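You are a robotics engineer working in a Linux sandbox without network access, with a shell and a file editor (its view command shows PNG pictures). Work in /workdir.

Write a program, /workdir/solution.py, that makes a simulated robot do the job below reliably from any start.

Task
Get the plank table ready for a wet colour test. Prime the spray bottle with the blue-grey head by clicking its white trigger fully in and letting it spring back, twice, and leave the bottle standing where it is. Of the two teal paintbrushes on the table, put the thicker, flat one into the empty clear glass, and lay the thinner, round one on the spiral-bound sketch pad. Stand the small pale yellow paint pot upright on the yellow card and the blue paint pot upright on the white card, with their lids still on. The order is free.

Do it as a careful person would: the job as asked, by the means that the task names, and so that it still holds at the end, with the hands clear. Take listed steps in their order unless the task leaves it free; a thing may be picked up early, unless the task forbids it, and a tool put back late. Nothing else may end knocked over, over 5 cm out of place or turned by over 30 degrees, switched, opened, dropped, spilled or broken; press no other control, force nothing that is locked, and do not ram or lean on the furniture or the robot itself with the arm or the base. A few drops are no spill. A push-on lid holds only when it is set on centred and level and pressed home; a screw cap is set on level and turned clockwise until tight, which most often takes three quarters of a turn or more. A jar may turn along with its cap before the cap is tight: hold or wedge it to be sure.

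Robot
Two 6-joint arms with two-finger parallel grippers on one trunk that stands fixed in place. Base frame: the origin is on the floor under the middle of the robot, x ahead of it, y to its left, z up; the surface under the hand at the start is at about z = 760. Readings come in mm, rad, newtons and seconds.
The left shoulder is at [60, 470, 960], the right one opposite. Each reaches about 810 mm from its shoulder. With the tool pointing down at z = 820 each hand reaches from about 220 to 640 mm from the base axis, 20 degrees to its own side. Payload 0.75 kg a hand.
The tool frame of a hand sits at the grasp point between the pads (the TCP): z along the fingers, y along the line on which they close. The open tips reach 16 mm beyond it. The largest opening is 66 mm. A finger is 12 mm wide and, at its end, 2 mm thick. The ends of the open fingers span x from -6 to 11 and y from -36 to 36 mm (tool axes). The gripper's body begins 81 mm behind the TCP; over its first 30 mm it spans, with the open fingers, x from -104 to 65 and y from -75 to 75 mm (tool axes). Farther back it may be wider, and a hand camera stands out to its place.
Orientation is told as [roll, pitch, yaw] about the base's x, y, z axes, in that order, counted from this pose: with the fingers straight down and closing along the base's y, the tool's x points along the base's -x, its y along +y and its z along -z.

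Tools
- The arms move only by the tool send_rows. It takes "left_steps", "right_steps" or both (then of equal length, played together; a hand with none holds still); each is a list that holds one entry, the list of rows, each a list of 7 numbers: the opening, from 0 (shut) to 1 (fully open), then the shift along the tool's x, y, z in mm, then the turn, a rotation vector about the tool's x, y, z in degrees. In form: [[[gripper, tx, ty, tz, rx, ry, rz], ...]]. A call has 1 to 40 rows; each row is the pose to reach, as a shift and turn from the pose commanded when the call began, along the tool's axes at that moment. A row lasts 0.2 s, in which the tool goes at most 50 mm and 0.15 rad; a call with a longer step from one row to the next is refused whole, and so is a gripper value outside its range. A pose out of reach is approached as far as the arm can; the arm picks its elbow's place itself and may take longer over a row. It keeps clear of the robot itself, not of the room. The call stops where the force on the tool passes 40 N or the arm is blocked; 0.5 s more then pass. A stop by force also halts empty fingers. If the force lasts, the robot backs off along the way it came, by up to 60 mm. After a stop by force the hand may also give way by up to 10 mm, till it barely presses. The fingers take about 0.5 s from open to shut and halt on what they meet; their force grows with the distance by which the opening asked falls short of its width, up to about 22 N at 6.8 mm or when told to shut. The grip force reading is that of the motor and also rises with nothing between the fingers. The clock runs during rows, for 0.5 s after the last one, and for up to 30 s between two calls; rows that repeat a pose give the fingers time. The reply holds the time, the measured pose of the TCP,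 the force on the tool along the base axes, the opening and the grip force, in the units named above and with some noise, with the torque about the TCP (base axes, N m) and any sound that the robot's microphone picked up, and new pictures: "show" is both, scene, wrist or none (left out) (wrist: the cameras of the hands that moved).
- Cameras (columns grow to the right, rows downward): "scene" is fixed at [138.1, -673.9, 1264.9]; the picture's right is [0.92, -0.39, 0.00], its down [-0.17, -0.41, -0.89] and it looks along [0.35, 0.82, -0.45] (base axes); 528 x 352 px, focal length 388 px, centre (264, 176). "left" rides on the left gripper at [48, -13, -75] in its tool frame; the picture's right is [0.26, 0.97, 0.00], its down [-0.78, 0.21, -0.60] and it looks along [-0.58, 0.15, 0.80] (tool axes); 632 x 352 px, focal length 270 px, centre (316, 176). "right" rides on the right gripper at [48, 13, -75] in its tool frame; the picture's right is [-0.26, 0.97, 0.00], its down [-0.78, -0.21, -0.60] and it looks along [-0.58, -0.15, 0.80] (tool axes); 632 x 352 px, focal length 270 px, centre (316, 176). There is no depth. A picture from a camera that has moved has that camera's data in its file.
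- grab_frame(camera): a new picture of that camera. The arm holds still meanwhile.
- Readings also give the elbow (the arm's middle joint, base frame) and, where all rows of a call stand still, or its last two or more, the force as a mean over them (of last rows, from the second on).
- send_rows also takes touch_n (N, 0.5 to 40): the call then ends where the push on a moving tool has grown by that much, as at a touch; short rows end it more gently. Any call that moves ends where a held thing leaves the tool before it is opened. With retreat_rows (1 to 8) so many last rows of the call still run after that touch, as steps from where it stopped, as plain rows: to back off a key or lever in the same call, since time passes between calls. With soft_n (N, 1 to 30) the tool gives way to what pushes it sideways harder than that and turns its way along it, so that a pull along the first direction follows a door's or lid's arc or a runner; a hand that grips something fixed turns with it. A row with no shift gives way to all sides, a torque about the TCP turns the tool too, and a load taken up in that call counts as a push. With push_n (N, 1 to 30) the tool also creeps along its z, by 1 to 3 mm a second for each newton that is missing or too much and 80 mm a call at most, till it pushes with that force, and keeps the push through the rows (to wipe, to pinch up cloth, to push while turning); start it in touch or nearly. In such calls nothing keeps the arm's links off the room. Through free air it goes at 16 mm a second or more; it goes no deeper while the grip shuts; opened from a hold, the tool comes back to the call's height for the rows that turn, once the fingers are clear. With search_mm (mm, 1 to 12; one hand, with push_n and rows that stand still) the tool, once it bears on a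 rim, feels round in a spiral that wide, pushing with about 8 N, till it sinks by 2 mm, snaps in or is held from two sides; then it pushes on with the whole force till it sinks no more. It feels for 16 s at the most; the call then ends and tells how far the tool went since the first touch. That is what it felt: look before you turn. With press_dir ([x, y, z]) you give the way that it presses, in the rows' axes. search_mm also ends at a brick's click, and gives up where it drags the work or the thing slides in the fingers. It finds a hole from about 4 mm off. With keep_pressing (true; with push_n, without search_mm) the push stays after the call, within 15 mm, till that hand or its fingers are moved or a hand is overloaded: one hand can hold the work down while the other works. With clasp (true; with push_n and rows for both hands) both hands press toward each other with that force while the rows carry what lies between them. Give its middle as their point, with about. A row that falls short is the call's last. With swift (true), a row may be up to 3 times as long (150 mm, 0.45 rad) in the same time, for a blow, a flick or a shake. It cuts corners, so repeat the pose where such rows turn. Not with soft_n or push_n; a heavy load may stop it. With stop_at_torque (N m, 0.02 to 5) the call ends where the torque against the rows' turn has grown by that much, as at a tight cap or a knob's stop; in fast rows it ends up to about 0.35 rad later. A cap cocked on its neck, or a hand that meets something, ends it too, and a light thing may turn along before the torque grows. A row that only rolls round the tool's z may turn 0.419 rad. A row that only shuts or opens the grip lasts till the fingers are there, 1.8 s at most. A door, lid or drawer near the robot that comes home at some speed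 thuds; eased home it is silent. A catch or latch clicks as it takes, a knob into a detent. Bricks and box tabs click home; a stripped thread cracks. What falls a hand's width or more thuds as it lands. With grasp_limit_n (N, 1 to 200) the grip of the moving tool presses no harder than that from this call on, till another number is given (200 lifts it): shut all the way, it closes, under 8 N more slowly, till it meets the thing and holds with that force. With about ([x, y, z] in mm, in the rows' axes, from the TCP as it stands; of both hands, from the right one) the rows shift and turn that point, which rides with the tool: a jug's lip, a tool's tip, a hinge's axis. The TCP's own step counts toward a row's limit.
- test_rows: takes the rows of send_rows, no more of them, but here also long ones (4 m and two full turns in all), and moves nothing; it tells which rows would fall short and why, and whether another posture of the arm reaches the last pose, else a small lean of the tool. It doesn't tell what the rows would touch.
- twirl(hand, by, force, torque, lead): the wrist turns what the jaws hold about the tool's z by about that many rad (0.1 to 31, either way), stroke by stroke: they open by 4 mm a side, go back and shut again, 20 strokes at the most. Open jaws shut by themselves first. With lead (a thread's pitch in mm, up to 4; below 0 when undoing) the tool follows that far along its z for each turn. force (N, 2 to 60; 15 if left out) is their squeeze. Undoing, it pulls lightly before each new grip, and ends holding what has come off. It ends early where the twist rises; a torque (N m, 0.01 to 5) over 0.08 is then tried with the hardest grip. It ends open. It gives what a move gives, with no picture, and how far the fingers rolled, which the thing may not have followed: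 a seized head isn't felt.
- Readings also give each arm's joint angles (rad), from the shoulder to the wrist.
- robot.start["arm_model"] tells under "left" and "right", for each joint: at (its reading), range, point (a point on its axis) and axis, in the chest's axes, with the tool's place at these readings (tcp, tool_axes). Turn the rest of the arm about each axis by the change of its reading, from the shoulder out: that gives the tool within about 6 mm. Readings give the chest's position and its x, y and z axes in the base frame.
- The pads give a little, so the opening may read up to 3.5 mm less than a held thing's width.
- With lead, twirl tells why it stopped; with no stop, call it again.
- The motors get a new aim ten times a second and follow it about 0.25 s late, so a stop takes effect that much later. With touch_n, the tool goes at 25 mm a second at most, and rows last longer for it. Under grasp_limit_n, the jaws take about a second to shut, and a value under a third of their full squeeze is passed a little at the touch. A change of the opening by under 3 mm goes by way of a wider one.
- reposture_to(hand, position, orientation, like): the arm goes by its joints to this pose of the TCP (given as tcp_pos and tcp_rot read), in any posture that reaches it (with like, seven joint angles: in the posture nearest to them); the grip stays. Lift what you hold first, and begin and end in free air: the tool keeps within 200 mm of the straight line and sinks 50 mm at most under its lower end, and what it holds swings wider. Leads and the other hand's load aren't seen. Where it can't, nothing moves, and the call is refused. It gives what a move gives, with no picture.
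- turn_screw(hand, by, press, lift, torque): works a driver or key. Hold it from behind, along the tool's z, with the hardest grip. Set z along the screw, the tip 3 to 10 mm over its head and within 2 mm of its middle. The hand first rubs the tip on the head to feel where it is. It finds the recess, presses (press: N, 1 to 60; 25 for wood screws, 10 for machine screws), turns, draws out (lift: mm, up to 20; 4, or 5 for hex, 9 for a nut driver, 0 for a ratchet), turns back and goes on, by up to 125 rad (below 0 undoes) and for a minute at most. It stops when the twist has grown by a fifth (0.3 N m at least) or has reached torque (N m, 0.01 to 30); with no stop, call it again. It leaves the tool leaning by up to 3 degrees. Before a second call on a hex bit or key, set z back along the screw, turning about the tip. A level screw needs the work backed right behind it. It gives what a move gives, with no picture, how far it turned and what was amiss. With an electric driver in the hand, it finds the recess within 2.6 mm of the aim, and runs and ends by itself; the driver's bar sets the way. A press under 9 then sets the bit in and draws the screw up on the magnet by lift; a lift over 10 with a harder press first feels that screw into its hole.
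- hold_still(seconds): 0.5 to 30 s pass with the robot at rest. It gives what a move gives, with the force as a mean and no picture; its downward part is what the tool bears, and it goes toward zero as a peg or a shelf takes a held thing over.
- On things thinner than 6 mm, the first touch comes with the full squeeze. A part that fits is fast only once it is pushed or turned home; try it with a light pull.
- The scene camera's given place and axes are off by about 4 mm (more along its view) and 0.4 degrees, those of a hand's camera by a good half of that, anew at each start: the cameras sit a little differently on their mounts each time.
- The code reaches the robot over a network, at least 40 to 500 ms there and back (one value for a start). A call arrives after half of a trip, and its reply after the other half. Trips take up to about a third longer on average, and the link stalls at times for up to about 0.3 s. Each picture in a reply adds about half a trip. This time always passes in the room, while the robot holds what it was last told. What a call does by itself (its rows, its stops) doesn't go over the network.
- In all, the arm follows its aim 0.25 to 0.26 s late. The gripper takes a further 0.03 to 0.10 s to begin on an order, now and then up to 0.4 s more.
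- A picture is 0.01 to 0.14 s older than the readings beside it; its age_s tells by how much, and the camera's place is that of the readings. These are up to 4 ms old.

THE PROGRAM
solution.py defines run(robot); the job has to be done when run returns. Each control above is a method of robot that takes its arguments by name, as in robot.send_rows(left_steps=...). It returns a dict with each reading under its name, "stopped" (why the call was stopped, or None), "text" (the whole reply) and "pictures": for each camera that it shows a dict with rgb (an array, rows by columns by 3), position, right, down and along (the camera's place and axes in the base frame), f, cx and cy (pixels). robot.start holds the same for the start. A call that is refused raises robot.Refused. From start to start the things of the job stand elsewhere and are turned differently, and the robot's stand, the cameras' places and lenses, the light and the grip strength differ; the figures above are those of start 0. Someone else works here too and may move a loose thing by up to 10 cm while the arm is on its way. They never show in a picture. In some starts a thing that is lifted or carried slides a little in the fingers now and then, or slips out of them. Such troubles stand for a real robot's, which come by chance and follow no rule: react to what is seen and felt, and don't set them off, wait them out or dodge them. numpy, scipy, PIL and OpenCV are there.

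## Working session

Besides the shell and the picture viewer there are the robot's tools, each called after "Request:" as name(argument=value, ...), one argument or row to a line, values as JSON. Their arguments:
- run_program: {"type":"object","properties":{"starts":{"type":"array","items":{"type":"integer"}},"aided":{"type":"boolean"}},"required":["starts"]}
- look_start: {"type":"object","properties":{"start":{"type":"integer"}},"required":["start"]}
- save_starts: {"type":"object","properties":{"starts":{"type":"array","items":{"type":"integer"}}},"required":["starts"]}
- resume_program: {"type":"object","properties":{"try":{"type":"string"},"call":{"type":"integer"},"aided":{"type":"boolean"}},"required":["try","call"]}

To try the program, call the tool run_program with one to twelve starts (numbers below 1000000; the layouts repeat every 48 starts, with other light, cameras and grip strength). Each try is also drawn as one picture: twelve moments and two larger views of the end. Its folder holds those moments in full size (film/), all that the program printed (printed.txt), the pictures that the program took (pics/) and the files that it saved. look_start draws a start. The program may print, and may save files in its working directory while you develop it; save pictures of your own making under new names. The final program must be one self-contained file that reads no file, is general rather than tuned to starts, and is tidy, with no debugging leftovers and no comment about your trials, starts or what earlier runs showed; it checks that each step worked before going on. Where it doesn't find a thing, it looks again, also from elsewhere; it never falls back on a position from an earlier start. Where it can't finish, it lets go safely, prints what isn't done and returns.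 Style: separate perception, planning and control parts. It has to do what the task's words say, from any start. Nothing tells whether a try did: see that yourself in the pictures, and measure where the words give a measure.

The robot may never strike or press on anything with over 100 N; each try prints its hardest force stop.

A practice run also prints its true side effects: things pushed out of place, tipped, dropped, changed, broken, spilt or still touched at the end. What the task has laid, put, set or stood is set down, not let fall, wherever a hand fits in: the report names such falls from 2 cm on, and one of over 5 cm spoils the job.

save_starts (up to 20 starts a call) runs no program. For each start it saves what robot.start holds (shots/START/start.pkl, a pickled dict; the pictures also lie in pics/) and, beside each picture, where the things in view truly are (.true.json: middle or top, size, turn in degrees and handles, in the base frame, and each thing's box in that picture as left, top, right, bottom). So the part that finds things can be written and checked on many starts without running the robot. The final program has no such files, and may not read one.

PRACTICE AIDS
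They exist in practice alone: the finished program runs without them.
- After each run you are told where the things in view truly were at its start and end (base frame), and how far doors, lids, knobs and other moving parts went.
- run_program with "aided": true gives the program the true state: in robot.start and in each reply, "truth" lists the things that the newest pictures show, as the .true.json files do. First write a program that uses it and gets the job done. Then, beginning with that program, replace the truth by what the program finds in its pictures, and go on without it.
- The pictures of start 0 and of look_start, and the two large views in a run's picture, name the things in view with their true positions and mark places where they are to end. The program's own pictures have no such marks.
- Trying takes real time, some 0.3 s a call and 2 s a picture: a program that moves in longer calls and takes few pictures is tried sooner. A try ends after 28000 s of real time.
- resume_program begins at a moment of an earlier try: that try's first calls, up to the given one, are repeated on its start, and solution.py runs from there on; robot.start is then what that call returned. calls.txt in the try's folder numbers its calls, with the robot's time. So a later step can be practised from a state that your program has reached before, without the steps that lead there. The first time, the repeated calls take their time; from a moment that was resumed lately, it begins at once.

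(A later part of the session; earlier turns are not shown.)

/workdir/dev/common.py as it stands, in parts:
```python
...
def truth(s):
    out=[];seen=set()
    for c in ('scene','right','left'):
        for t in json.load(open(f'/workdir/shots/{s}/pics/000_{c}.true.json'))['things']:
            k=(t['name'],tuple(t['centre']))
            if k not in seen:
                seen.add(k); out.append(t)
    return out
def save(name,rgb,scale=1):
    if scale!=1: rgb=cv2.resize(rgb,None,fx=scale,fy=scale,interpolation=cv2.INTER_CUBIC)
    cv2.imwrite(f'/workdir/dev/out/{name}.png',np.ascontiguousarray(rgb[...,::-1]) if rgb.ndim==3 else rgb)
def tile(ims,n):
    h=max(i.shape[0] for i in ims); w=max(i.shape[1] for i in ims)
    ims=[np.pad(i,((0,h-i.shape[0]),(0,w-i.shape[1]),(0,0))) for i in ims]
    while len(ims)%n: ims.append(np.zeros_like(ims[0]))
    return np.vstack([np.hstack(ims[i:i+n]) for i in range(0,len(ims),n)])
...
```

```bash
cd /workdir; cat src/p3_detect.py
```

```text
# ======================================================================================
# Perception: the things
# ======================================================================================

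# A tint is log(red / green), log(blue / green) and log brightness, each less that of the wood
# in the same picture. A colour is a usual tint and how far from it the colour still counts.
COLOURS = {
    "white": ((-0.11, 0.10, 0.78), (0.15, 0.14, 0.45)),
    "pale": ((-0.15, 0.11, 0.75), (0.21, 0.17, 0.45)),
    "yellow": ((-0.10, -0.18, 0.68), (0.15, 0.15, 0.48)),
    "cream": ((-0.06, -0.09, 0.65), (0.14, 0.12, 0.45)),
    "blue": ((-0.57, 0.43, 0.40), (0.32, 0.22, 0.55)),
    "blue-grey": ((-0.26, 0.27, 0.05), (0.23, 0.21, 0.62)),
    "teal": ((-0.53, 0.08, 0.37), (0.30, 0.22, 0.85)),
    "gold": ((0.08, -0.48, 0.35), (0.27, 0.34, 0.85)),
}
SEARCH_RADIUS = 150.0


def plan_values(plan, points):
    return sample(plan, (points[..., :2] - PLAN_CORNER)[..., ::-1])


def peaks(plan, least, spacing):
    """The places of a plan's local maxima, the highest first."""
    cells = np.argwhere((plan > least) & (plan == ndimage.maximum_filter(plan, 2 * spacing + 1)))
    return cells[np.argsort(-plan[tuple(cells.T)])] + PLAN_CORNER


class Sight:
    """What some located pictures show together, near a given place or anywhere."""

    def __init__(self, pictures, table, near=None):
        self.pictures = pictures
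        self.region = cv2.distanceTransform(np.uint8(~table), cv2.DIST_L2, 3) < 130
        if near is not None:
            self.region &= plan_distance(near) < SEARCH_RADIUS
        self.tints = [self.tint(picture) for picture in pictures]
        self.plans = {}

    @staticmethod
    def tint(picture):
        red, green, blue = cv2.split(np.log((picture.rgb + np.float32(4))
                                            / (picture.wood_colour + np.float32(4))))
        return cv2.merge([red - green, blue - green, (red + green + blue) / 3])

    def likeness(self, colour, masked=True):
        """For each picture: 1 where it has the colour, -1 where not, 0 on the hands if masked."""
        usual, spread = np.float32(COLOURS[colour])
        return [np.clip(3 * (1 - norm((tint - usual) / spread)), -1, 1) * (picture.free | (not masked))
                for tint, picture in zip(self.tints, self.pictures)]

    def merge(self, plans, z):
        """One plan of many, trusting nearer views more, and a plan of what was seen at all."""
        total, weights = 0.0, np.float32(0.002)
        for picture, plan in zip(self.pictures, plans):
            distance = plan_distance(picture.pose.p) ** 2 + np.float32(picture.pose.p[2] - z) ** 2
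            weight = (picture.from_above(picture.free, z) > 0.99) * (250 ** 2 / distance) ** 2
            total, weights = total + (plan.T * weight.T).T, weights + weight
        return (total.T / weights.T).T, 1 - 0.002 / weights

    def plan(self, colour, z):
        if (colour, z) not in self.plans:
            self.plans[colour, z] = self.merge(
                (picture.from_above(image, z)
                 for picture, image in zip(self.pictures, self.likeness(colour))), z)
        return self.plans[colour, z]

    def roundness(self, z, inner, outer):
        """A plan of how well the edges in a ring about each spot run round that spot."""
        if ("edges", z) not in self.plans:
            self.plans["edges", z] = self.merge(
                (self.edges(picture.from_above(tint[..., 2], z))
                 for picture, tint in zip(self.pictures, self.tints)), z)
        edges = self.plans["edges", z][0]
        x, y = np.mgrid[-outer:outer + 1, -outer:outer + 1]
        ring = (np.hypot(x, y) >= inner) & (np.hypot(x, y) <= outer + 0.3)
        double = 2 * np.arctan2(y, x)
        return sum(cv2.filter2D(edges[..., k].copy(), -1, np.float32(ring * wave / ring.sum()))
                   for k, wave in enumerate((np.cos(double), np.sin(double)))) * self.region

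    @staticmethod
    def edges(shade):
        """The edges' direction as a vector of twice its angle, of length 1 on strong edges."""
        along_x, along_y = np.gradient(blur(shade, 0.7))
        strength = along_x ** 2 + along_y ** 2 + np.float32(0.03 ** 2)
        return cv2.merge([(along_x ** 2 - along_y ** 2) / strength,
                          2 * along_x * along_y / strength])


class Thing:
    """A thing on the table. Its own frame has the origin at table height.

    outline holds the points that a good view of it shows, and posts (x, y, radius, bottom,
    top) fill the room that it takes. pose is where it was last seen.
    """

    outline = np.zeros((1, 3))
    posts = np.zeros((0, 5))

    def __init__(self, name):
        self.name = name
        self.pose = None

    def find(self, sight):
        """Its pose, or None if the pictures do not show it."""
        raise NotImplementedError

    def shift_since(self, pose):
        return distance_between(pose, self.pose, self.outline)

    def placed_posts(self):
        if self.pose is None:
            return Thing.posts
        x, y, z, radius = self.balls(self.pose).T
        half = (self.posts[:, 4] - self.posts[:, 3]) / 2
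        return np.column_stack([x, y, radius, z - half, z + half])

    def balls(self, pose):
        """Balls (x, y, z, radius) that fill its room at a pose."""
        centres = np.column_stack([self.posts[:, :2], self.posts[:, 3:].mean(axis=1)])
        return np.column_stack([pose.to_base(centres), self.posts[:, 2]])


class Pot(Thing):
    """A paint pot, known by the rings on its lid and the lid's colour."""

    RADIUS, HEIGHT = 21.0, 24.0
    outline = circle(RADIUS + 6, HEIGHT, 8)
    posts = np.array([[0, 0, RADIUS, 0, HEIGHT]])
    LID_Z = TABLE_Z + HEIGHT - 1

    def __init__(self, name, colour):
        super().__init__(name)
        self.colour = colour

    @classmethod
    def lids(cls, sight):
        rings = sight.roundness(cls.LID_Z, 11, 22)
        return [climb(lambda xy: plan_values(blurred, xy), place, [0.5, 0.5], 2)[0]
                for blurred in [blur(rings, 1.5)] for place in peaks(rings, 0.3, 30)]

    def find(self, sight):
        lid = np.vstack([circle(radius) for radius in (6, 12, 17)])
        plan = sight.plan(self.colour, self.LID_Z)[0]
        for place in self.lids(sight):
            dbg("      lid", self.name, place, round(float(plan_values(sight.roundness(self.LID_Z, 11, 22), place)), 2), round(float(plan_values(plan, lid[:, :2] + place).mean()), 2))
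            if plan_values(plan, lid[:, :2] + place).mean() > 0:
                return flat_pose(place)
        return None


class Glass(Thing):
    """The clear glass, known by its rim, through which the table shows."""

    RADIUS, HEIGHT, FLOOR = 34.0, 75.0, 8.0
    outline = circle(RADIUS + 4, HEIGHT, 10)
    posts = np.array([[0, 0, RADIUS, 0, HEIGHT]])

    def find(self, sight):
        rim, inside, outside = (sight.roundness(TABLE_Z + self.HEIGHT, radius, radius + 5)
                                for radius in (30, 22, 38))
        rings = blur(rim - (inside + outside) / 2, 0.7)
        pale = sight.plan("pale", TABLE_Z + self.HEIGHT)[0]
        dbg("      rims", [(p.tolist(), round(float(plan_values(rings, p)), 2)) for p in peaks(rings, 0.15, 30)[:3]])
        for place in peaks(rings, 0.27, 30):
            if plan_values(pale, circle(24)[:, :2] + place).mean() < 0.3:
                return flat_pose(place)
        return None


class FlatThing(Thing):
    """A thing known by a pattern of colours on a level plane.

    The pattern's parts are (colour, points, weight), with a weight below zero where the colour
    must be absent. The first part's colour covers the origin.
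    """

    pattern = ()
    height = 0.0
    level = TABLE_Z
    least_agreement = 0.66

    def plans(self, sight):
        return [blur(cv2.merge(sight.plan(colour, self.level + self.height)), 0.8)
                for colour, _, _ in self.pattern]

    def match(self, plans, pose):
        """How well the pattern's visible share agrees with the plans, and that share."""
        score, seen = sum(plan_values(plan, pose.to_base(points)).mean(0) * [weight, abs(weight)]
                          for plan, (_, points, weight) in zip(plans, self.pattern))
        return score / (seen + 0.02), seen

    def stays(self, sight):
        """Whether the little that may be in view looks as if it had not been moved."""
        agrees, seen = self.match(self.plans(sight), self.pose)
        dbg("      stays", self.name, round(float(agrees), 2), round(float(seen), 2))
        return agrees > 0.4 and seen > 0.1

    def find(self, sight):
        plans = self.plans(sight)
        best, best_score = None, 0.3
        last = [[*self.pose.p[:2], azimuth(self.pose.R[:, 0])]] if self.pose else []
        for rough in last + self.rough_places([plan[..., 0] for plan in plans], sight.region):
            place, _ = climb(lambda place: self.match(plans, flat_pose(place[:2], place[2]))[0],
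                             rough, [2.0, 2.0, 2 * DEG], 3)
            pose = flat_pose(place[:2], place[2], self.level)
            agrees, seen = self.match(plans, pose)
            score = agrees * seen
            dbg("      flat", self.name, place[:2], round(place[2] / DEG), round(float(agrees), 2), round(float(score), 2), self.fits(pose, plans[0])) if agrees > 0.45 else 0
            if agrees > self.least_agreement and score > best_score and self.fits(pose, plans[0]):
                best, best_score = pose, score
        return best

    def fits(self, pose, plan):
        """A further test of a match, on the plan of the first colour."""
        return True

    def rough_places(self, plans, region):
        """The best few places (x, y, yaw) on a coarse grid."""
        cells = np.argwhere(((plans[0] > 0.2) & region)[::3, ::3]) * 3
        cells = cells[::len(cells) // 2500 + 1] + PLAN_CORNER
        if not len(cells):
            return []
        lenient = [cv2.dilate(blur(plan * np.sign(weight), 1), np.ones((5, 5))) * abs(weight)
                   for plan, (_, _, weight) in zip(plans, self.pattern)]
        yaws = np.arange(0, 360, 4) * DEG
        scores = np.array([
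            sum(plan_values(plan, cells[:, None] + (points @ turn(UP * yaw).T)[:, :2]).mean(1)
                for plan, (_, points, _) in zip(lenient, self.pattern)) for yaw in yaws])
        places = []
        while len(places) < 4 and scores.max() > 0.3:
            k, cell = np.unravel_index(scores.argmax(), scores.shape)
            places.append([*cells[cell], yaws[k]])
            scores[np.ix_(np.abs(wrap(yaws - yaws[k], np.pi)) < 0.3,
                          norm(cells - cells[cell]) < 40)] = 0
        return places


class Sheet(FlatThing):
    """A card or the pad's page, long side along x."""

    def __init__(self, name, colour, length, width, height):
        super().__init__(name)
        self.half = np.array([length, width]) / 2
        self.height = height
        self.outline = self.border(8, 3) + height * UP
        if height:
            self.posts = np.array([[x, y, 30, 0, 19] for x in (-60, -20, 20, 60)
                                   for y in (-33, 0, 33)], float)
        inside = lattice(*(np.linspace(-0.7, 0.7, 5)[:, None] * self.half).T)
        self.pattern = ((colour, inside, 0.2),
                        (colour, np.vstack([self.border(-2, 7), self.border(-7, 5)]), 0.4),
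                        (colour, np.vstack([self.border(3 + height / 6, 7),
                                            self.border(8 + height / 2, 5)]), -0.4))

    def border(self, outward, count):
        along = np.linspace(-0.85, 0.85, count)[:, None] * self.half
        across = np.array([[-1], [1]]) * (self.half + outward)
        return np.vstack([lattice(along[:, 0], across[:, 1]), lattice(across[:, 0], along[:, 1])])


class Brush(FlatThing):
    """A teal brush along x, with the bristles' tip at x = TIP and the handle's end at END."""

    TIP, END = -130.0, 59.0
    least_agreement = 0.45

    def __init__(self, name, thickness, widths, band):
        super().__init__(name)
        self.widths = widths
        self.height = thickness / 2
        self.outline = lattice(np.linspace(self.TIP + 20, self.END + 8, 8), (-10, 10), [self.height])
        self.posts = np.array([[x, 0, 8, 0, thickness] for x in np.linspace(self.TIP, self.END, 13)])
        first, last = self.TIP + np.array(band)
        xs = np.linspace(last + 3, self.END - 3, 14)
        radii = self.height * np.linspace(0.98, 0.62, 14)

        def beside(offsets):
            return np.vstack([np.column_stack([xs, sign * offsets, 0 * xs]) for sign in (1, -1)])

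        ends = lattice([last - 8, last - 4, self.END + 3, self.END + 7], (-1, 1))
        self.along_axis = (
            ("teal", beside(0.65 * radii), 0.36), ("teal", ends, -0.1),
            ("white", lattice(np.linspace(first + 3, last - 3, 5), (-1, 1)), 0.12),
            ("gold", lattice(np.linspace(self.TIP + 6, first - 5, 7), (-1, 1)), 0.12))
        self.pattern = (*self.along_axis, ("teal", beside(radii + 2), -0.3))

    def fits(self, pose, plan):
        """Tells the brushes apart by the width of the handle."""
        cuts = pose.to_base(lattice(range(-30, 20, 5), range(-12, 13)).reshape(10, 25, 3))
        widths = plan_values(plan, cuts).mean(axis=2).sum(axis=1)
        return self.widths[0] < np.percentile(widths, 70) < self.widths[1]

    def find_aloft(self, sight, pose_of, ranges, masked=True, doubt=0.0):
        """The best of the poses that pose_of makes of numbers in the ranges, and its score.

        doubt is what a unit of each number costs.
        """
        parts = [([blur(image, 1.2) for image in sight.likeness(colour, masked)],
                  points * [1, 0, 1] + self.height * UP, weight)
                 for colour, points, weight in self.along_axis]

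        def score(numbers):
            pose = pose_of(*numbers)
            return np.sum(
                [weight * sample(image, picture.project(pose.to_base(points))).mean()
                 for images, points, weight in parts
                 for image, picture in zip(images, sight.pictures)]
            ) / len(sight.pictures) - np.sum(doubt * np.abs(numbers))

        numbers, best = climb(score, max(product(*ranges), key=score),
                              [(r[1] - r[0]) / 2 for r in ranges], 3)
        dbg("      aloft", numbers, round(best, 2))
        return pose_of(*numbers), best

    def find_in_hand(self, sight, held):
        """Its pose in the tool frame, from the holding hand's picture, or None.

        It may have slid along itself and swung between the pads.
        """
        picture = sight.pictures[0]
        tool = picture.pose @ picture.model.camera_in_tool().inverse()
        pinch = Pose(np.array([2.5, 0, 10]), held.R)

        def pose_of(slide, swing):
            swung = pinch @ Pose(np.zeros(3), turn(Y_AXIS * swing * DEG))
            return tool @ swung @ (pinch.inverse() @ held).shifted(slide * X_AXIS)

        pose, score = self.find_aloft(sight, pose_of, (range(-42, 43, 3), range(-90, 91, 3)),
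                                      masked=False, doubt=0.001)
        return tool.inverse() @ pose if score > 0.15 else None

    def find_in_glass(self, sight, glass):
        """Its pose, leaning on the rim with its bristles on the glass's floor, or None."""
        def pose_of(way, lean, foot):
            R = turn(UP * way * DEG) @ turn(Y_AXIS * (lean - 90) * DEG)
            tip = glass.p + Glass.FLOOR * UP - foot * heading(way * DEG)
            return Pose(tip - R @ [self.TIP, 0, self.height], R)

        pose, score = self.find_aloft(sight, pose_of, (range(0, 360, 5), range(20, 45, 4),
                                                       (12, 19, 26)))
        return pose if score > 0.2 and pose.R[2, 0] > 0.5 else None


def rounded_box(low, high, radius=3.0):
    corners = lattice(*np.array([low, high]).T + [radius, -radius])
    return (corners[:, None] + radius * BALL).reshape(-1, 3)


def rod(start, end, radius):
    return np.vstack([start + radius * BALL, end + radius * BALL])


class Bottle(Thing):
    """The spray bottle, nozzle along x, known by the outlines of its convex parts."""

    HEAD = (rounded_box([-25.5, -10.5, 175], [12.5, 10.5, 208.5]),
            rounded_box([5, -8, 193], [47.5, 8, 209]),
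            np.vstack([circle(15.3, 158.5), circle(15.3, 175)]))
    PALE_PARTS = (rod([36.3, 0, 190], [39, 0, 164.5], 5), rod([39, 0, 164.5], [44.8, 0, 148.5], 5),
                  rod([50, 0, 201], [53, 0, 201], 6),
                  np.vstack([circle(32.3, 2), circle(32.3, 117)]),
                  np.vstack([circle(32.3, 117), circle(11.3, 149), circle(11.3, 159)]))
    COLLAR_BACK, TRIGGER_FRONT, TRIGGER_HEIGHT = -15.5, 45.0, 161.5
    outline = np.array([[-28, 0, 175], [-28, 0, 208], [60, 0, 208], [50, 0, 145], [0, 0, 160],
                        [0, 0, 120], [0, 0, 60]], float)
    posts = np.array([[0, 0, 33, 0, 125], [0, 0, 22, 125, 145], [0, 0, 16, 145, 175],
                      [-14, 0, 14, 175, 209], [6, 0, 12, 175, 209], [25, 0, 11, 192, 209],
                      [49, 0, 11, 192, 209], [42, 0, 8, 143, 192]], float)

    def find(self, sight):
        evidence = sum(blur(sight.plan(colour, TABLE_Z + z)[0], 6) for colour, z in (
            ("pale", 30), ("pale", 80), ("pale", 125), ("blue-grey", 170), ("blue-grey", 198)))
        views = list(zip(sight.pictures, sight.likeness("blue-grey"), sight.likeness("pale")))
        best, best_score = None, 0.0
        for place in peaks(evidence * sight.region, 0.5, 25)[:2]:
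            head = flat_pose(place).to_base(self.outline)
            shown = sorted(views, key=lambda view: -view[0].sees(head).sum())[:3]

            def score(place):
                return sum(self.overlap(view, flat_pose(place[:2], place[2])) for view in shown)

            rough = [climb(lambda place: score(place)[0], [*place, yaw], [6.0, 6.0, 20 * DEG], 1)
                     for yaw in np.arange(0, 360, 90) * DEG]
            place, _ = climb(lambda place: score(place)[0], max(rough, key=lambda r: r[1])[0],
                             [2.0, 2.0, 4 * DEG], 4)
            total, head_total, head_area = score(place)
            dbg("      bottle", place[:2], round(place[2] / DEG), round(total), round(head_total), round(head_area))
            if head_area > 300 and head_total > 0.4 * head_area and total > best_score:
                best, best_score = flat_pose(place[:2], place[2]), total
        return best

    def overlap(self, view, pose):
        """How well the outlines cover their colours: in all, for the head, and its area."""
        picture, blue_grey, pale = view
        head, rest = (self.silhouette(picture, pose, parts)
                      for parts in (self.HEAD, self.PALE_PARTS))
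        on_head = np.vdot(head, blue_grey)
        return np.array([on_head + 0.4 * np.vdot(np.maximum(rest - head, 0), pale), on_head,
                         head[picture.free].sum()])

    @staticmethod
    def silhouette(picture, pose, parts):
        mask = np.zeros(picture.free.shape, np.uint8)
        for part in parts:
            pixels = picture.project(pose.to_base(part))
            if np.abs(pixels).max() < 3000:
                cv2.fillConvexPoly(mask, cv2.convexHull(np.int32(16 * pixels)), 255, cv2.LINE_AA, 4)
        return mask * np.float32(1 / 255)


class Scene:
    """The things of the job, and the other paint pots, which must not be knocked."""

    def __init__(self):
        self.bottle = Bottle("spray bottle")
        self.glass = Glass("glass")
        self.pad = Sheet("sketch pad", "white", 146.0, 112.0, 12.0)
        self.yellow_card = Sheet("yellow card", "yellow", 127.0, 76.0, 0.0)
        self.white_card = Sheet("white card", "white", 127.0, 76.0, 0.0)
        self.yellow_pot = Pot("yellow pot", "cream")
        self.blue_pot = Pot("blue pot", "blue")
        self.flat_brush = Brush("flat brush", 14.0, (8.7, 16), (63, 94))
        self.round_brush = Brush("round brush", 8.0, (4, 8.7), (58, 84))
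        self.things = list(vars(self).values())
        self.other_pots = []

    def find_all(self, sight):
        for thing in self.things:
            thing.pose = thing.find(sight) or thing.pose
        ours = [pot.pose.p[:2] for pot in (self.yellow_pot, self.blue_pot) if pot.pose]
        self.other_pots = []
        for place in Pot.lids(sight):
            if all(norm(place - other) > 30 for other in ours):
                self.other_pots.append(Pot("paint pot", None))
                self.other_pots[-1].pose = flat_pose(place)

    def posts(self, *left_out):
        return np.vstack([thing.placed_posts() for thing in self.things + self.other_pots
                          if thing not in left_out])
```

```bash
cd /workdir; cat dev/dbg.py dev/mk.sh dev/x_bottle.py dev/t2.py dev/common.py dev/ed.py; cat runs/012_start10/dbg.txt | head -40; ls runs
```

```text
# ---- development only ----
import pickle as _pickle, traceback as _tb, time as _time
_LOG = []; _LAST = {}; _WATCH = True; _SHOW = None
class _Spy:
    def __init__(s, robot):
        s._r = robot; s.start = robot.start; s.Refused = robot.Refused
        _LOG.append(('start', {}, robot.start))
    def __getattr__(s, name):
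        f = getattr(s._r, name)
        def g(**kw):
            if _WATCH and name == 'send_rows' and any(0 < _LAST.get(h + '_opening', 66) < 45 and h + '_steps' in kw and kw[h + '_steps'][0][-1][0] == 0 for h in HANDS):
                kw['show'] = 'scene'
            if _SHOW and name == 'send_rows': kw['show'] = _SHOW
            r = f(**kw); _LAST.update({k: v for k, v in r.items() if k.endswith('opening')}); _LOG.append((name, kw, r))
            if r.get('stopped') or r.get('heard'):
                dbg('!! t=%s stopped=%s heard=%s' % (r.get('time_s'), r.get('stopped'), r.get('heard')))
            return r
        return g
_NOTES = []
_DBG = open('dbg.txt', 'w')
def note(*a):
    _NOTES.append((len(_LOG) - 1,) + a)
def dbg(*a):
    np.set_printoptions(precision=1, suppress=True, linewidth=200)
    print('[%d]' % (len(_LOG) - 1), *a, file=_DBG, flush=True)
_run = run
def run(robot):
    try:
        _run(_Spy(robot))
    except Exception:
        print(_tb.format_exc()[-500:])
    finally:
        out = []
        for n, kw, r in _LOG:
            r = dict(r)
            if r.get('pictures'):
                r['pictures'] = {c: dict(p, rgb=cv2.imencode('.png', p['rgb'])[1]) for c, p in r['pictures'].items()}
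            out.append((n, kw, r))
        _pickle.dump((out, _NOTES), open('log.pkl', 'wb'))
        print('cpu', round(_time.process_time(), 1))
#!/bin/bash
# builds dev/lib.py from the parts; with an argument also solution.py (dbg | final | an experiment file)
cd /workdir; cat src/p*.py > dev/lib.py
cat >> dev/lib.py <<'F'

def dbg(*a): print(*a)
def note(*a): pass
F
if [ "$1" = final ]; then cat src/p*.py | grep -v '^\s*\(dbg\|note\)(' > solution.py
elif [ "$1" = dbg ]; then cat src/p*.py dev/dbg.py > solution.py
elif [ -n "$1" ]; then cat src/p*.py dev/$1 dev/dbg.py > solution.py; fi

def run(robot):
    place = Workplace(robot)
    place.survey()
    step = PrimeBottle("prime", place)
    global _SHOW
    _SHOW = 'wrist'
    step.attempt()
import sys; sys.path.insert(0,'dev')
from common import *
for run in sys.argv[1:]:
    L,N=log(run); print(run)
    for c,(n,kw,r) in enumerate(L):
        if c>=26 and r.get('pictures') and n=='send_rows':
            T={t['name']:t for t in r.get('truth',[])}; b=T.get('water spray bottle',{}); t=T.get('spray bottle trigger',{})
            print(c,r.get('left_opening'),r.get('left_grasp_force'),r.get('left_tcp_pos'),'|',b.get('centre'),b.get('yaw'),b.get('tilt'),'|',t.get('now'),r.get('heard') or '')
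import pickle, json, numpy as np, cv2
def load(s):
    d=pickle.load(open(f'/workdir/shots/{s}/start.pkl','rb'))
    return d
def truth(s):
    out=[];seen=set()
    for c in ('scene','right','left'):
        for t in json.load(open(f'/workdir/shots/{s}/pics/000_{c}.true.json'))['things']:
            k=(t['name'],tuple(t['centre']))
            if k not in seen:
                seen.add(k); out.append(t)
    return out
def save(name,rgb,scale=1):
    if scale!=1: rgb=cv2.resize(rgb,None,fx=scale,fy=scale,interpolation=cv2.INTER_CUBIC)
    cv2.imwrite(f'/workdir/dev/out/{name}.png',np.ascontiguousarray(rgb[...,::-1]) if rgb.ndim==3 else rgb)
def tile(ims,n):
    h=max(i.shape[0] for i in ims); w=max(i.shape[1] for i in ims)
    ims=[np.pad(i,((0,h-i.shape[0]),(0,w-i.shape[1]),(0,0))) for i in ims]
    while len(ims)%n: ims.append(np.zeros_like(ims[0]))
    return np.vstack([np.hstack(ims[i:i+n]) for i in range(0,len(ims),n)])
def log(run):
    L,N=pickle.load(open(f'/workdir/runs/{run}/log.pkl','rb'))
    for _,_,r in L:
        for p in (r.get('pictures') or {}).values(): p['rgb']=cv2.imdecode(p['rgb'],1)
    return L,N
SURV=[0,1,3,5,6,8,9,10,13,14,19,25]
np.set_printoptions(precision=1,suppress=True,linewidth=200)
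def replay(run,upto=None):
    """Locator rebuilt from a run's log; pictures get .call and .truth"""
    import lib
    L,N=log(run); loc=lib.Locator(L[0][2]); P=[]; last=L[0][2]
    for i,(n,kw,r) in enumerate(L[:upto]):
        if 'left_opening' in r: last=r
        if n=='grab_frame' and kw['camera']!='scene':
            h=kw['camera']; p=lib.HandPicture(r['pictures'][h],loc.models[h],last[h+"_opening"],lib.NO_BALLS); p.call=i; p.truth=r.get('truth'); P.append(p)
            if len(P)==12: loc.calibrate(P)
            elif len(P)>12: loc.add(p)
    return loc,L,N
def replay(run,upto=None):
    """Locator rebuilt from a run's log (cached); pictures get .call and .truth"""
    import lib,os
    L,N=log(run); f=f'/workdir/dev/out/rp_{run}.pkl'
    if os.path.exists(f): return pickle.load(open(f,'rb')),L,N
    loc=lib.Locator(L[0][2]); P=[]
    for i,_,h,op,load,q in [n for n in N if n[1]=='shot']:
        r=L[i][2]; p=lib.HandPicture(r['pictures'][h],loc.models[h],q,loc.models[h].free_pixels(op,load)); p.call=i; p.truth=r.get('truth'); P.append(p)
        if len(P)==12: loc.calibrate(P)
        elif len(P)>12: loc.add(p)
    for p in loc.pictures: p.grain=p.has_grain=None
    pickle.dump(loc,open(f,'wb')); return loc,L,N
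def shot(loc,call): return [p for p in loc.pictures if p.call==call][0]
def sub(f,*pairs):
    f='/workdir/src/'+f; s=open(f).read()
    for a,b in zip(pairs[::2],pairs[1::2]):
        assert s.count(a)==1,(f,a,s.count(a)); s=s.replace(a,b)
    open(f,'w').write(s)
def span(f,a,b,new):
    f='/workdir/src/'+f; s=open(f).read(); assert s.count(a)==1,(f,a,s.count(a))
    i=s.index(a); j=s.index(b,i) if b else len(s); open(f,'w').write(s[:i]+new+s[j:])
[3]   move left [ 328.8  310.6 1035.1] err [-1.2  0.6  0.1] open 65.9
[3]   move right [ 330.4 -310.4 1034.1] err [ 0.4 -0.4 -0.9] open 66.0
[6]   move left [ 335.   180.3 1033.8] err [ 0.   0.3 -1.2] open 65.9
[6]   move right [ 335.  -180.2 1032.5] err [ 0.  -0.2 -2.5] open 66.0
[9]   move left [ 439.7  173.6 1036.4] err [-0.3 -1.4  1.4] open 65.9
[9]   move right [ 440.6 -176.  1037.3] err [ 0.6 -1.   2.3] open 66.0
[12]   move left [ 541.8  202.  1032.5] err [1.8 2.  2.5] open 65.9
[12]   move right [ 541.7 -201.3 1029.8] err [ 1.7 -1.3 -0.2] open 66.0
[15]   move left [ 518.7  319.9 1018. ] err [-1.3 -0.1 -2. ] open 65.9
[15]   move right [ 517.  -318.5 1020.6] err [-3.   1.5  0.6] open 66.0
[18]   move left [ 431.7  309.7 1010.2] err [ 1.7 -0.3  0.2] open 65.9
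[18]   move right [ 430.5 -308.4 1010.7] err [0.5 1.6 0.7] open 66.0
[20]       bottle [538.   85.6] 92 7514 5177 7010
[20]       bottle [432.4  -0.5] 112 1558 0 0
[20]       rims [([715.0, 225.0], 0.47), ([334.0, -522.0], 0.17), ([520.0, 92.0], 0.16)]
[20]       flat sketch pad [ 610. -132.] 90 0.84 0.84 True
[20]       flat sketch pad [ 604.8 -133.8] 78 0.53 0.53 True
[20]       flat sketch pad [ 592.  -151.5] 0 0.48 0.48 True
[20]       flat sketch pad [ 610. -132.] 90 0.84 0.84 True
[20]       flat yellow card [428.  296.8] 265 0.93 0.93 True
[20]       flat yellow card [428.  296.8] 265 0.93 0.93 True
[20]       flat yellow card [428.  296.8] 85 0.93 0.93 True
[20]       flat white card [430.8 -34.2] 74 0.92 0.92 True
[20]       flat white card [ 620.8 -169.8] 0 0.49 0.49 True
[20]       flat white card [430.8 -34.2] 74 0.92 0.92 True
[20]       flat white card [427.8 -34.2] 273 0.47 0.46 True
[20]       lid yellow pot [ 477. -392.] 0.52 -1.0
[20]       lid yellow pot [503. 248.] 0.51 0.8
[20]       lid blue pot [ 477. -392.] 0.52 -1.0
[20]       lid blue pot [503. 248.] 0.51 -1.0
[20]       lid blue pot [ 506. -332.] 0.5 -1.0
[20]       lid blue pot [523. -42.] 0.49 0.73
[20]       flat flat brush [525.  312.8] 303 0.73 0.73 True
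[20]       flat round brush [ 477.5 -162. ] 143 0.78 0.78 True
[20]       flat round brush [527.  308.5] 304 0.51 0.51 False
[20] survey [('spray bottle', [538.0, 86.0, 760.0]), ('glass', [715.0, 225.0, 760.0]), ('sketch pad', [610.0, -132.0, 760.0]), ('yellow card', [428.0, 297.0, 760.0]), ('white card', [431.0, -34.0, 760.0]), ('yellow pot', [503.0, 248.0, 760.0]), ('blue pot', [523.0, -42.0, 760.0]), ('flat brush', [525.0, 313.0, 760.0]), ('round brush', [478.0, -162.0, 760.0])]
[20] ===== prime the spray bottle twice
[20] view ['spray bottle'] left 1.6
[21]   move right [ 341.6 -520.  1050. ] err [1.6 0.  0. ] open 66.0
[22]   move left [472.7  94.2 981.4] err [ 0.1 -0.  -1.7] open 65.9
003_start2
004_start0
004_start1
004_start10
004_start13
004_start14
004_start19
004_start25
004_start3
004_start5
004_start6
004_start8
004_start9
005_start8
006_start8
007_start8
008_start0
008_start8
009_start0
009_start1
009_start2
009_start3
009_start4
009_start5
010_start2
010_start3
011_start0
011_start2
011_start3
011_start6
011_start7
011_start9
012_start10
012_start11
012_start12
012_start6
012_start7
012_start9
```

```bash
cd /workdir; sed -n 40,110p runs/012_start10/dbg.txt; ls runs/012_start10 runs/012_start10/pics | head -80; sed -n 25,50p runs/012_start10/calls.txt | cut -c1-200
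```

```text
[22]   move left [472.7  94.2 981.4] err [ 0.1 -0.  -1.7] open 65.9
[23]   look left True [ 0.1 -0.7  0.1 -0.1 -0.  -0.1]
[23]       bottle [537.5  86.5] 91 9150 6069 7700
[23]       bottle [583. -87.] 102 1300 0 0
[23]   found spray bottle (array([537.5,  86.5, 760. ]), 91, 'moved', array([-0.5,  0.9,  0. ]))
[23] approach spray bottle left 2.1
[26]   move left [472.1  99.3 927.9] err [-1.4  0.4  0.1] open 65.9
[27]   look left True [ 1.7  0.3  1.5 -0.2 -0.2  0. ]
[27]       bottle [538.   87.2] 91 15839 10331 12776
[27]       bottle [538.   87.2] 91 15839 10331 12776
[27]   found spray bottle (array([538. ,  87.2, 760. ]), 91, 'moved', array([0.5, 0.8, 0. ]))
[28]   move left [502.8 101.2 922.1] err [-1.   0.1 -1.6] open 65.9
[29]   look left True [ 1.3  0.1  0.9 -0.1 -0.1  0. ]
[29]       bottle [537.6  87.5] 90 20497 15297 18137
[29]       bottle [648.  131.8] 26 205 1601 1698
[29]   found spray bottle (array([537.6,  87.5, 760. ]), 90, 'moved', array([-0.4,  0.2,  0. ]))
[30]   move left [517.7 101.7 922.3] err [ 0.3 -0.5  0.5] open 65.9
[31]   move left [533.4 101.8 919.6] err [ 0.2 -0.7  0. ] open 65.9
[31]   at bottle [0.2 0.7 0.1]
[32] !! t=92.0 stopped=None heard=click
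[32]   pressed 48.6 32.8
[34]   look left True [ 1.   0.2  0.9 -0.1 -0.1  0.1]
[34]       bottle [536.1  89.4] 94 30648 29612 36598
[34]       bottle [615.5 160. ] 66 2661 4218 4857
[34]   found spray bottle (array([536.1,  89.4, 760. ]), 94, 'moved', array([-1.5,  1.9,  0. ]))
[35] !! t=101.8 stopped=None heard=click
[35]   pressed 44.1 17.8
[37]   move left [476.4 100.5 926.6] err [ 1.   0.8 -0.9] open 63.9
[37] view ['spray bottle'] left 1.9
[39]   move left [ 484.9  150.4 1047.2] err [-1.1 -0.  -3.4] open 63.9
[40]   look left True [ 0.8  0.6  0.5 -0.2 -0.1  0. ]
[40]       bottle [587. -82.] 40 1048 0 0
[40]       bottle [508.8 106.2] 143 2257 1743 3301
[40]   found spray bottle (array([508.8, 106.2, 760. ]), 143, 'moved', array([-27.4,  16.9,   0. ]))
[40] view ['spray bottle'] left 2.1
[41]   move left [518.6 188.4 968.6] err [-0.3  1.2  0.5] open 63.9
[42]   look left True [ 0.5 -0.  -0.9  0.1 -0.1 -0. ]
[42]       bottle [507.8 105.2] 140 -1262 -1680 10137
[42]       bottle [586.9 -85.1] -19 1227 0 0
[42]   found spray bottle None
[42] view ['spray bottle'] right 2.3
[44]   move left [ 341.7  522.7 1052.3] err [1.7 2.7 2.3] open 63.9
[47]   move right [ 461.6   38.8 1048.2] err [-1.7 -1.3 -2.4] open 66.0
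[48]   look right True [ 1.2  0.2  0.1  0.1 -0.1  0. ]
[48]       bottle [508.5 105.5] 142 2924 1428 14137
[48]   found spray bottle None
[51]   move left [ 330.1  309.7 1032.6] err [ 0.1 -0.3 -2.4] open 63.9
[51]   move right [ 329.7 -311.1 1034.6] err [-0.3 -1.1 -0.4] open 66.0
[52]   look left True [-0.5 -0.4 -0.2 -0.   0.2 -0. ]
[53]   look right True [-0.6  0.  -0.2 -0.1  0.1  0. ]
[54]   move left [ 333.6  181.7 1035.8] err [-1.4  1.7  0.8] open 63.9
[54]   move right [ 337.  -179.5 1035. ] err [2.  0.5 0. ] open 66.0
[55]   look left True [-0.9 -0.2  0.2 -0.   0.1 -0. ]
[56]   look right True [-0.4  0.4 -0.2 -0.1  0.  -0. ]
[57]   move left [ 440.5  175.4 1035.5] err [0.5 0.4 0.5] open 63.9
[57]   move right [ 438.7 -174.5 1036. ] err [-1.3  0.5  1. ] open 66.0
[58]   look left True [-0.8 -0.6 -0.1 -0.1  0.2 -0. ]
[59]   look right True [-0.   0.1  0.1  0.1  0.1  0.1]
[60]   move left [ 540.3  199.1 1030.6] err [ 0.3 -0.9  0.6] open 63.9
[60]   move right [ 543.  -201.1 1030.6] err [ 3.  -1.1  0.6] open 66.0
[61]   look left True [ 0.1  0.1  0.   0.  -0.  -0. ]
[62]   look right True [ 0.3  0.   0.4 -0.  -0.1 -0. ]
[63]   move left [ 519.2  321.7 1020.6] err [-0.8  1.7  0.6] open 63.9
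[63]   move right [ 518.7 -319.7 1020.2] err [-1.3  0.3  0.2] open 66.0
[64]   look left True [-0.2  0.5 -0.4  0.1  0.1 -0.1]
[65]   look right True [-0.4 -0.3  0.8 -0.  -0.   0. ]
[66]   move left [ 431.2  308.4 1010. ] err [ 1.2 -1.6 -0. ] open 63.9
[66]   move right [ 429.7 -308.8 1010.5] err [-0.3  1.2  0.5] open 66.0
[67]   look left True [-0.8 -0.5 -0.3  0.1  0.2 -0. ]
[68]   look right True [-0.3 -0.   0.2  0.   0.1 -0. ]
[68]       bottle [499.1 111. ] 326 3976 2384 7780
runs/012_start10:
calls.txt
dbg.txt
film
film.png
log.pkl
pics
printed.txt
solution.py

runs/012_start10/pics:
000_left.json
000_left.png
000_right.json
000_right.png
000_scene.json
000_scene.png
005_left.json
005_left.png
006_right.json
006_right.png
008_left.json
008_left.png
009_right.json
009_right.png
012_left.json
012_left.png
013_right.json
013_right.png
015_left.json
015_left.png
016_right.json
016_right.png
019_left.json
019_left.png
020_right.json
020_right.png
023_left.json
023_left.png
024_right.json
024_right.png
028_left.json
028_left.png
034_left.json
034_left.png
036_left.json
036_left.png
043_left.json
043_left.png
052_left.json
052_left.png
055_left.json
055_left.png
063_right.json
063_right.png
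069_left.json
069_left.png
070_right.json
070_right.png
072_left.json
072_left.png
073_right.json
073_right.png
076_left.json
076_left.png
077_right.json
077_right.png
080_left.json
080_left.png
081_right.json
081_right.png
083_left.json
083_left.png
084_right.json
084_right.png
087_left.json
087_left.png
088_right.json
088_right.png
092_left.json
25 68.8 s send_rows
26 72.3 s send_rows
27 72.6 s grab_frame
28 76.7 s send_rows
29 77.0 s grab_frame
30 81.1 s send_rows
31 83.7 s send_rows
32 92.0 s send_rows
33 96.4 s send_rows
34 96.7 s grab_frame
35 101.8 s send_rows
36 106.2 s send_rows
37 110.9 s send_rows
38 116.1 s send_rows
39 117.5 s send_rows
40 117.8 s grab_frame
41 123.9 s send_rows
42 124.2 s grab_frame
43 131.7 s send_rows
44 135.2 s send_rows
45 140.0 s send_rows
46 144.8 s send_rows
47 147.2 s send_rows
48 147.5 s grab_frame
49 154.5 s send_rows
50 159.3 s send_rows
```

```bash
cd /workdir; grep -n "pressed\|at bottle\|heard" runs/01[12]_start*/dbg.txt | cut -c1-160; python3 - <<'E'
import sys; sys.path.insert(0,'dev')
from common import *
for t in truth(10):
    if 'bottle' in t['name']: print(t)
E
```

```text
runs/011_start0/dbg.txt:58:[32]   at bottle [ 0.4 -1.8  0.6]
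runs/011_start0/dbg.txt:59:[33] !! t=84.0 stopped=None heard=click
runs/011_start0/dbg.txt:60:[33]   pressed 49.4 17.9
runs/011_start0/dbg.txt:65:[36] !! t=93.2 stopped=None heard=click
runs/011_start0/dbg.txt:66:[36]   pressed 48.9 19.3
runs/011_start2/dbg.txt:53:[33]   at bottle [ 1.5 -0.4  0. ]
runs/011_start2/dbg.txt:54:[34] !! t=84.7 stopped=None heard=click
runs/011_start2/dbg.txt:55:[34]   pressed 48.5 22.4
runs/011_start2/dbg.txt:80:[51]   at bottle [ 0.   0.2 -0.1]
runs/011_start2/dbg.txt:81:[52] !! t=142.0 stopped=None heard=click
runs/011_start2/dbg.txt:82:[52]   pressed 48.2 23.3
runs/011_start2/dbg.txt:83:[53] !! t=145.6 stopped=None heard=click
runs/011_start3/dbg.txt:58:[31]   at bottle [-0.4  0.8 -0.7]
runs/011_start3/dbg.txt:59:[32] !! t=84.7 stopped=None heard=click
runs/011_start3/dbg.txt:60:[32]   pressed 49.7 21.9
runs/011_start3/dbg.txt:61:[33] !! t=89.4 stopped=None heard=click
runs/011_start3/dbg.txt:66:[35] !! t=94.2 stopped=None heard=click
runs/011_start3/dbg.txt:67:[35]   pressed 49.6 21.0
runs/011_start6/dbg.txt:54:[32]   at bottle [ 0.3 -1.2 -0.3]
runs/011_start6/dbg.txt:55:[33] !! t=78.7 stopped=None heard=click
runs/011_start6/dbg.txt:56:[33]   pressed 49.8 27.6
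runs/011_start6/dbg.txt:61:[36] !! t=87.2 stopped=None heard=click
runs/011_start6/dbg.txt:62:[36]   pressed 49.7 27.2
runs/011_start7/dbg.txt:56:[33]   at bottle [ 0.3 -0.7 -0.8]
runs/011_start7/dbg.txt:57:[34] !! t=96.8 stopped=None heard=click
runs/011_start7/dbg.txt:58:[34]   pressed 50.3 23.7
runs/011_start7/dbg.txt:63:[37] !! t=107.9 stopped=None heard=click
runs/011_start7/dbg.txt:64:[37]   pressed 49.1 24.1
runs/011_start9/dbg.txt:62:[37]   at bottle [0.1 0.  0.8]
runs/011_start9/dbg.txt:63:[38] !! t=97.0 stopped=None heard=click
runs/011_start9/dbg.txt:64:[38]   pressed 49.0 30.1
runs/011_start9/dbg.txt:69:[41] !! t=106.3 stopped=None heard=click
runs/011_start9/dbg.txt:70:[41]   pressed 48.8 29.5
runs/012_start10/dbg.txt:58:[31]   at bottle [0.2 0.7 0.1]
runs/012_start10/dbg.txt:59:[32] !! t=92.0 stopped=None heard=click
runs/012_start10/dbg.txt:60:[32]   pressed 48.6 32.8
runs/012_start10/dbg.txt:65:[35] !! t=101.8 stopped=None heard=click
runs/012_start10/dbg.txt:66:[35]   pressed 44.1 17.8
runs/012_start11/dbg.txt:60:[32]   at bottle [ 0.2  1.6 -0.5]
runs/012_start11/dbg.txt:61:[33] !! t=83.2 stopped=None heard=click
runs/012_start11/dbg.txt:62:[33]   pressed 50.5 30.5
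runs/012_start11/dbg.txt:87:[46]   at bottle [-0.4  0.4 -0. ]
runs/012_start11/dbg.txt:88:[47] !! t=121.8 stopped=None heard=click
runs/012_start11/dbg.txt:89:[47]   pressed 48.6 32.0
runs/012_start12/dbg.txt:60:[36]   at bottle [ 1.1 -0.6  0.2]
runs/012_start12/dbg.txt:61:[37] !! t=89.5 stopped=None heard=click
runs/012_start12/dbg.txt:62:[37]   pressed 50.1 32.0
runs/012_start12/dbg.txt:67:[40] !! t=97.9 stopped=None heard=click
runs/012_start12/dbg.txt:68:[40]   pressed 48.8 32.4
runs/012_start6/dbg.txt:56:[32]   at bottle [-0.6 -0.3 -0. ]
runs/012_start6/dbg.txt:57:[33] !! t=81.6 stopped=None heard=click
runs/012_start6/dbg.txt:58:[33]   pressed 49.0 27.3
runs/012_start6/dbg.txt:83:[45]   at bottle [-0.2  0.6  0.4]
runs/012_start6/dbg.txt:84:[46] !! t=117.2 stopped=None heard=click
runs/012_start6/dbg.txt:85:[46]   pressed 49.9 27.8
runs/012_start7/dbg.txt:62:[38]   at bottle [ 0.4 -1.2  0.2]
runs/012_start7/dbg.txt:63:[39] !! t=106.6 stopped=None heard=click
runs/012_start7/dbg.txt:64:[39]   pressed 50.4 20.2
runs/012_start7/dbg.txt:69:[42] !! t=117.3 stopped=None heard=click
runs/012_start7/dbg.txt:70:[42]   pressed 49.5 23.8
runs/012_start7/dbg.txt:71:[43] !! t=121.9 stopped=None heard=click
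runs/012_start9/dbg.txt:60:[35]   at bottle [ 0.5  2.1 -1.2]
runs/012_start9/dbg.txt:61:[36] !! t=94.1 stopped=None heard=click
runs/012_start9/dbg.txt:62:[36]   pressed 50.1 26.3
runs/012_start9/dbg.txt:67:[39] !! t=102.8 stopped=None heard=click
runs/012_start9/dbg.txt:68:[39]   pressed 48.5 30.3
{'name': 'spray bottle trigger', 'centre': [535.0, 128.0, 928.0], 'handles': [[535.0, 132.0, 926.0]], 'moves': 'turns', 'axis': [-1.0, 0.0, 0.0], 'pivot': [535.0, 125.0, 954.0], 'now': -0.0, 'shut_open': [0.0, 20.0], 'box': [298, 160, 306, 185]}
{'name': 'water spray bottle', 'centre': [535.0, 101.0, 864.0], 'size': [91.0, 66.0, 208.0], 'yaw': 90.0, 'tilt': 0, 'foot_top_z': [760.0, 968.0], 'box': [265, 151, 312, 265]}
```

```bash
cd /workdir; python3 - <<'E'
import sys; sys.path.insert(0,'dev')
from common import *
ims=[cv2.imread(f'runs/012_start10/pics/{n}.png')[...,::-1] for n in ('028_left','034_left','036_left','043_left')]
save('a',tile(ims,2))
E
ls runs/012_start10/film; cat runs/012_start10/printed.txt; ls runs/012_start12/pics | tail -60 | grep png | tr '\n' ' '; grep -n "aloft\|SETBACK\|approach flat\|grasped" runs/012_start12/dbg.txt | cut -c1-150 | tail -40
```

```text
00_0s.png
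01_64s.png
02_102s.png
03_148s.png
04_223s.png
05_278s.png
06_302s.png
07_359s.png
08_419s.png
09_452s.png
10_478s.png
11_568s.png
All steps are done.
Traceback (most recent call last):
  File "solution.py", line 2031, in run
    _pickle.dump((out, _NOTES), open('log.pkl', 'wb'))
    ~~~~~~~~~~~~^^^^^^^^^^^^^^^^^^^^^^^^^^^^^^^^^^^^^^
_pickle.PicklingError: Can't pickle <class '<run_path>.Pose'>: import of module '<run_path>' failed
339_scene.png 340_scene.png 341_scene.png 345_right.png 346_left.png 350_scene.png 351_scene.png 352_scene.png 353_scene.png 354_scene.png 359_left.png 361_left.png 365_scene.png 366_scene.png 367_scene.png 368_scene.png 369_scene.png 373_right.png 374_left.png 378_scene.png 379_scene.png 380_scene.png 381_scene.png 382_scene.png 388_left.png 391_left.png 396_right.png 398_right.png 403_left.png 406_left.png 89:[55]   grasped 39.2 9.2 [0.3 1.5 2.1]
122:[75]   grasped 38.3 7.6 [-0.2  2.1  3.9]
158:[95]   grasped 5.2 32.7 [-0.1  0.  -0.4]
179:[109] approach flat brush left 0.7
193:[120]   grasped 10.4 33.2 [2.  1.1 2.3]
202:[129]       aloft [-2.6 12.4] -0.02
203:[129] SETBACK the flat brush has turned in the fingers
211:[140] approach flat brush left 0.5
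224:[148]   grasped 10.8 21.6 [-0.3 -0.1  1.7]
233:[157]       aloft [21.8  7.7] -0.02
234:[157] SETBACK the flat brush has turned in the fingers
242:[168] approach flat brush left 0.5
255:[176]   grasped 10.5 33.7 [ 0.7 -0.5  0.6]
264:[185]       aloft [24.4  1.5] -0.01
265:[185] SETBACK the flat brush has turned in the fingers
273:[196] approach flat brush left 0.5
286:[204]   grasped 10.6 21.7 [-0.1 -0.   1.6]
295:[213]       aloft [16.7  0.8] 0.0
296:[213] SETBACK the flat brush has turned in the fingers
352:[244]       aloft [55.  39.5  9.4] -0.25
354:[244] approach flat brush left 0.7
367:[253]   grasped 10.7 21.3 [0.5 0.6 0.9]
376:[262]       aloft [24.   1.7] -0.0
377:[262] SETBACK the flat brush has turned in the fingers
385:[273] approach flat brush left 0.5
398:[281]   grasped 10.5 33.0 [-0.3 -1.3  1.7]
407:[290]       aloft [16.5  0.9] 0.0
408:[290] SETBACK the flat brush has turned in the fingers
416:[301] approach flat brush left 0.5
429:[309]   grasped 10.2 32.9 [ 1.9 -1.3  2. ]
438:[318]       aloft [25.3  3.8] -0.01
439:[318] SETBACK the flat brush has turned in the fingers
447:[329] approach flat brush left 0.5
460:[337]   grasped 10.7 24.9 [-0.9  0.3  0.6]
469:[346]       aloft [22.7  8.4] -0.02
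470:[346] SETBACK the flat brush has turned in the fingers
526:[377]       aloft [47.8 45.  19. ] -0.25
```

View /workdir/dev/out/a.png

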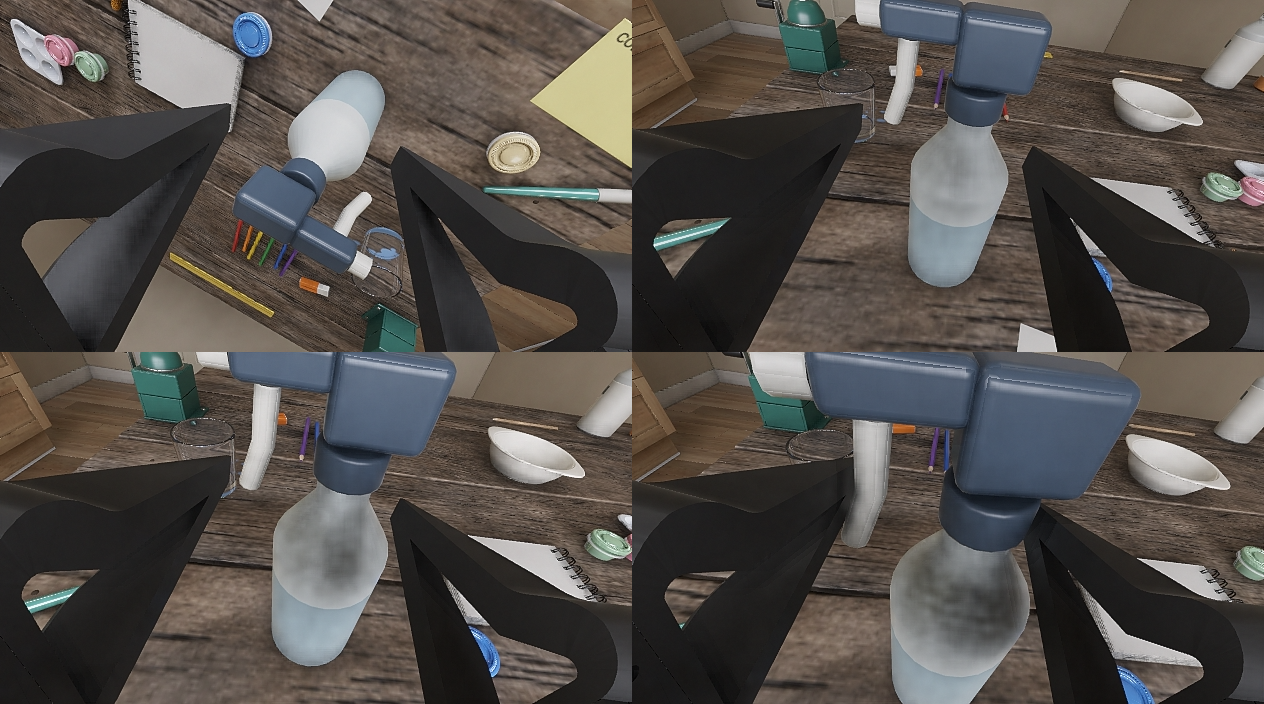

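```bash
cd /workdir; ls runs/012_start12/pics | grep png | awk -F_ '$1>140 && $1<200' | tr '\n' ' '; sed -n 175,204p runs/012_start12/dbg.txt | cut -c1-170
```

```text
143_scene.png 144_scene.png 145_scene.png 146_scene.png 147_scene.png 151_right.png 152_left.png 157_scene.png 158_scene.png 159_scene.png 160_scene.png 161_scene.png 166_left.png 168_left.png 173_scene.png 174_scene.png 175_scene.png 176_scene.png 177_scene.png 181_right.png 182_left.png 187_scene.png 188_scene.png 189_scene.png 190_scene.png 191_scene.png 196_left.png 198_left.png [109]       flat round brush [ 588.7 -168.4] -137 0.78 0.78 True
[109]       flat round brush [ 589.  -168.2] 223 0.78 0.78 True
[109]   found round brush (array([ 589. , -168.2,  772. ]), -137, 'moved', array([0.8, 2.4, 0. ]))
[109] ===== put the flat brush into the glass
[109] approach flat brush left 0.7
[111]   move right [ 338.6 -519.2 1050.8] err [-1.4  0.8  0.8] open 66.0
[113]   move left [508.  318.7 847.1] err [-0.2  0.9  0.2] open 66.2
[114]   look left True [ 0.1 -0.4 -0.9  0.1 -0.  -0. ]
[114]       flat flat brush [492.  321.2] 168 0.88 0.61 True
[114]       flat flat brush [492.  321.2] 168 0.88 0.61 True
[114]   found flat brush (array([492. , 321.2, 760. ]), 168, 'moved', array([ 2. , -0.2,  0. ]))
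[115]   move left [511.6 316.1 812.7] err [ 1.5 -1.4  1.8] open 66.2
[116]   look left True [-0.2 -0.4 -0.7  0.1  0.  -0.1]
[116]       flat flat brush [492.8 321. ] 169 0.89 0.61 True
[116]       flat flat brush [492.8 321. ] 168 0.89 0.61 True
[116]   found flat brush (array([492.8, 321. , 760. ]), 169, 'moved', array([ 0.8, -0.2,  0. ]))
[118]   move left [511.4 316.2 782.7] err [ 0.6 -1.1  0.8] open 35.9
[119]   move left [509.3 317.4 775.3] err [-1.5  0.1 -1.6] open 35.9
[120]   grasped 10.4 33.2 [2.  1.1 2.3]
[121]   move left [508.3 317.8 806.4] err [-2.6  0.4 -2.5] open 10.4
[124]   move left [580.7 185.7 968.4] err [1.7 0.5 1.1] open 10.3
[124] view ['glass'] right 4.1
[127]   move right [279.1 117.9 971.7] err [ 0.6 -1.1 -3. ] open 66.0
[128]   look right True [-0.7  0.2 -0.   0.1  0.1  0. ]
[128]       rims [([581.0, 213.0], 0.34), ([673.0, 113.0], 0.25), ([623.0, 166.0], 0.19)]
[128]   found glass (array([581., 213., 760.]), 0, 'moved', array([2., 0., 0.]))
[129]   look left True [-1.  -2.2  0.3 -0.1  0.  -0.3]
[129]       aloft [-2.6 12.4] -0.02
[129] SETBACK the flat brush has turned in the fingers
[132]   move right [ 339.6 -520.8 1049.7] err [-0.4 -0.8 -0.3] open 66.0
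```

```bash
cd /workdir; python3 - <<'E'
import sys; sys.path.insert(0,'dev')
from common import *
ims=[cv2.imread(f'runs/012_start12/pics/{n}.png')[...,::-1] for n in ('152_left','151_right','147_scene','168_left')]
save('a',tile(ims,2))
E
```

```text
(no output)
```

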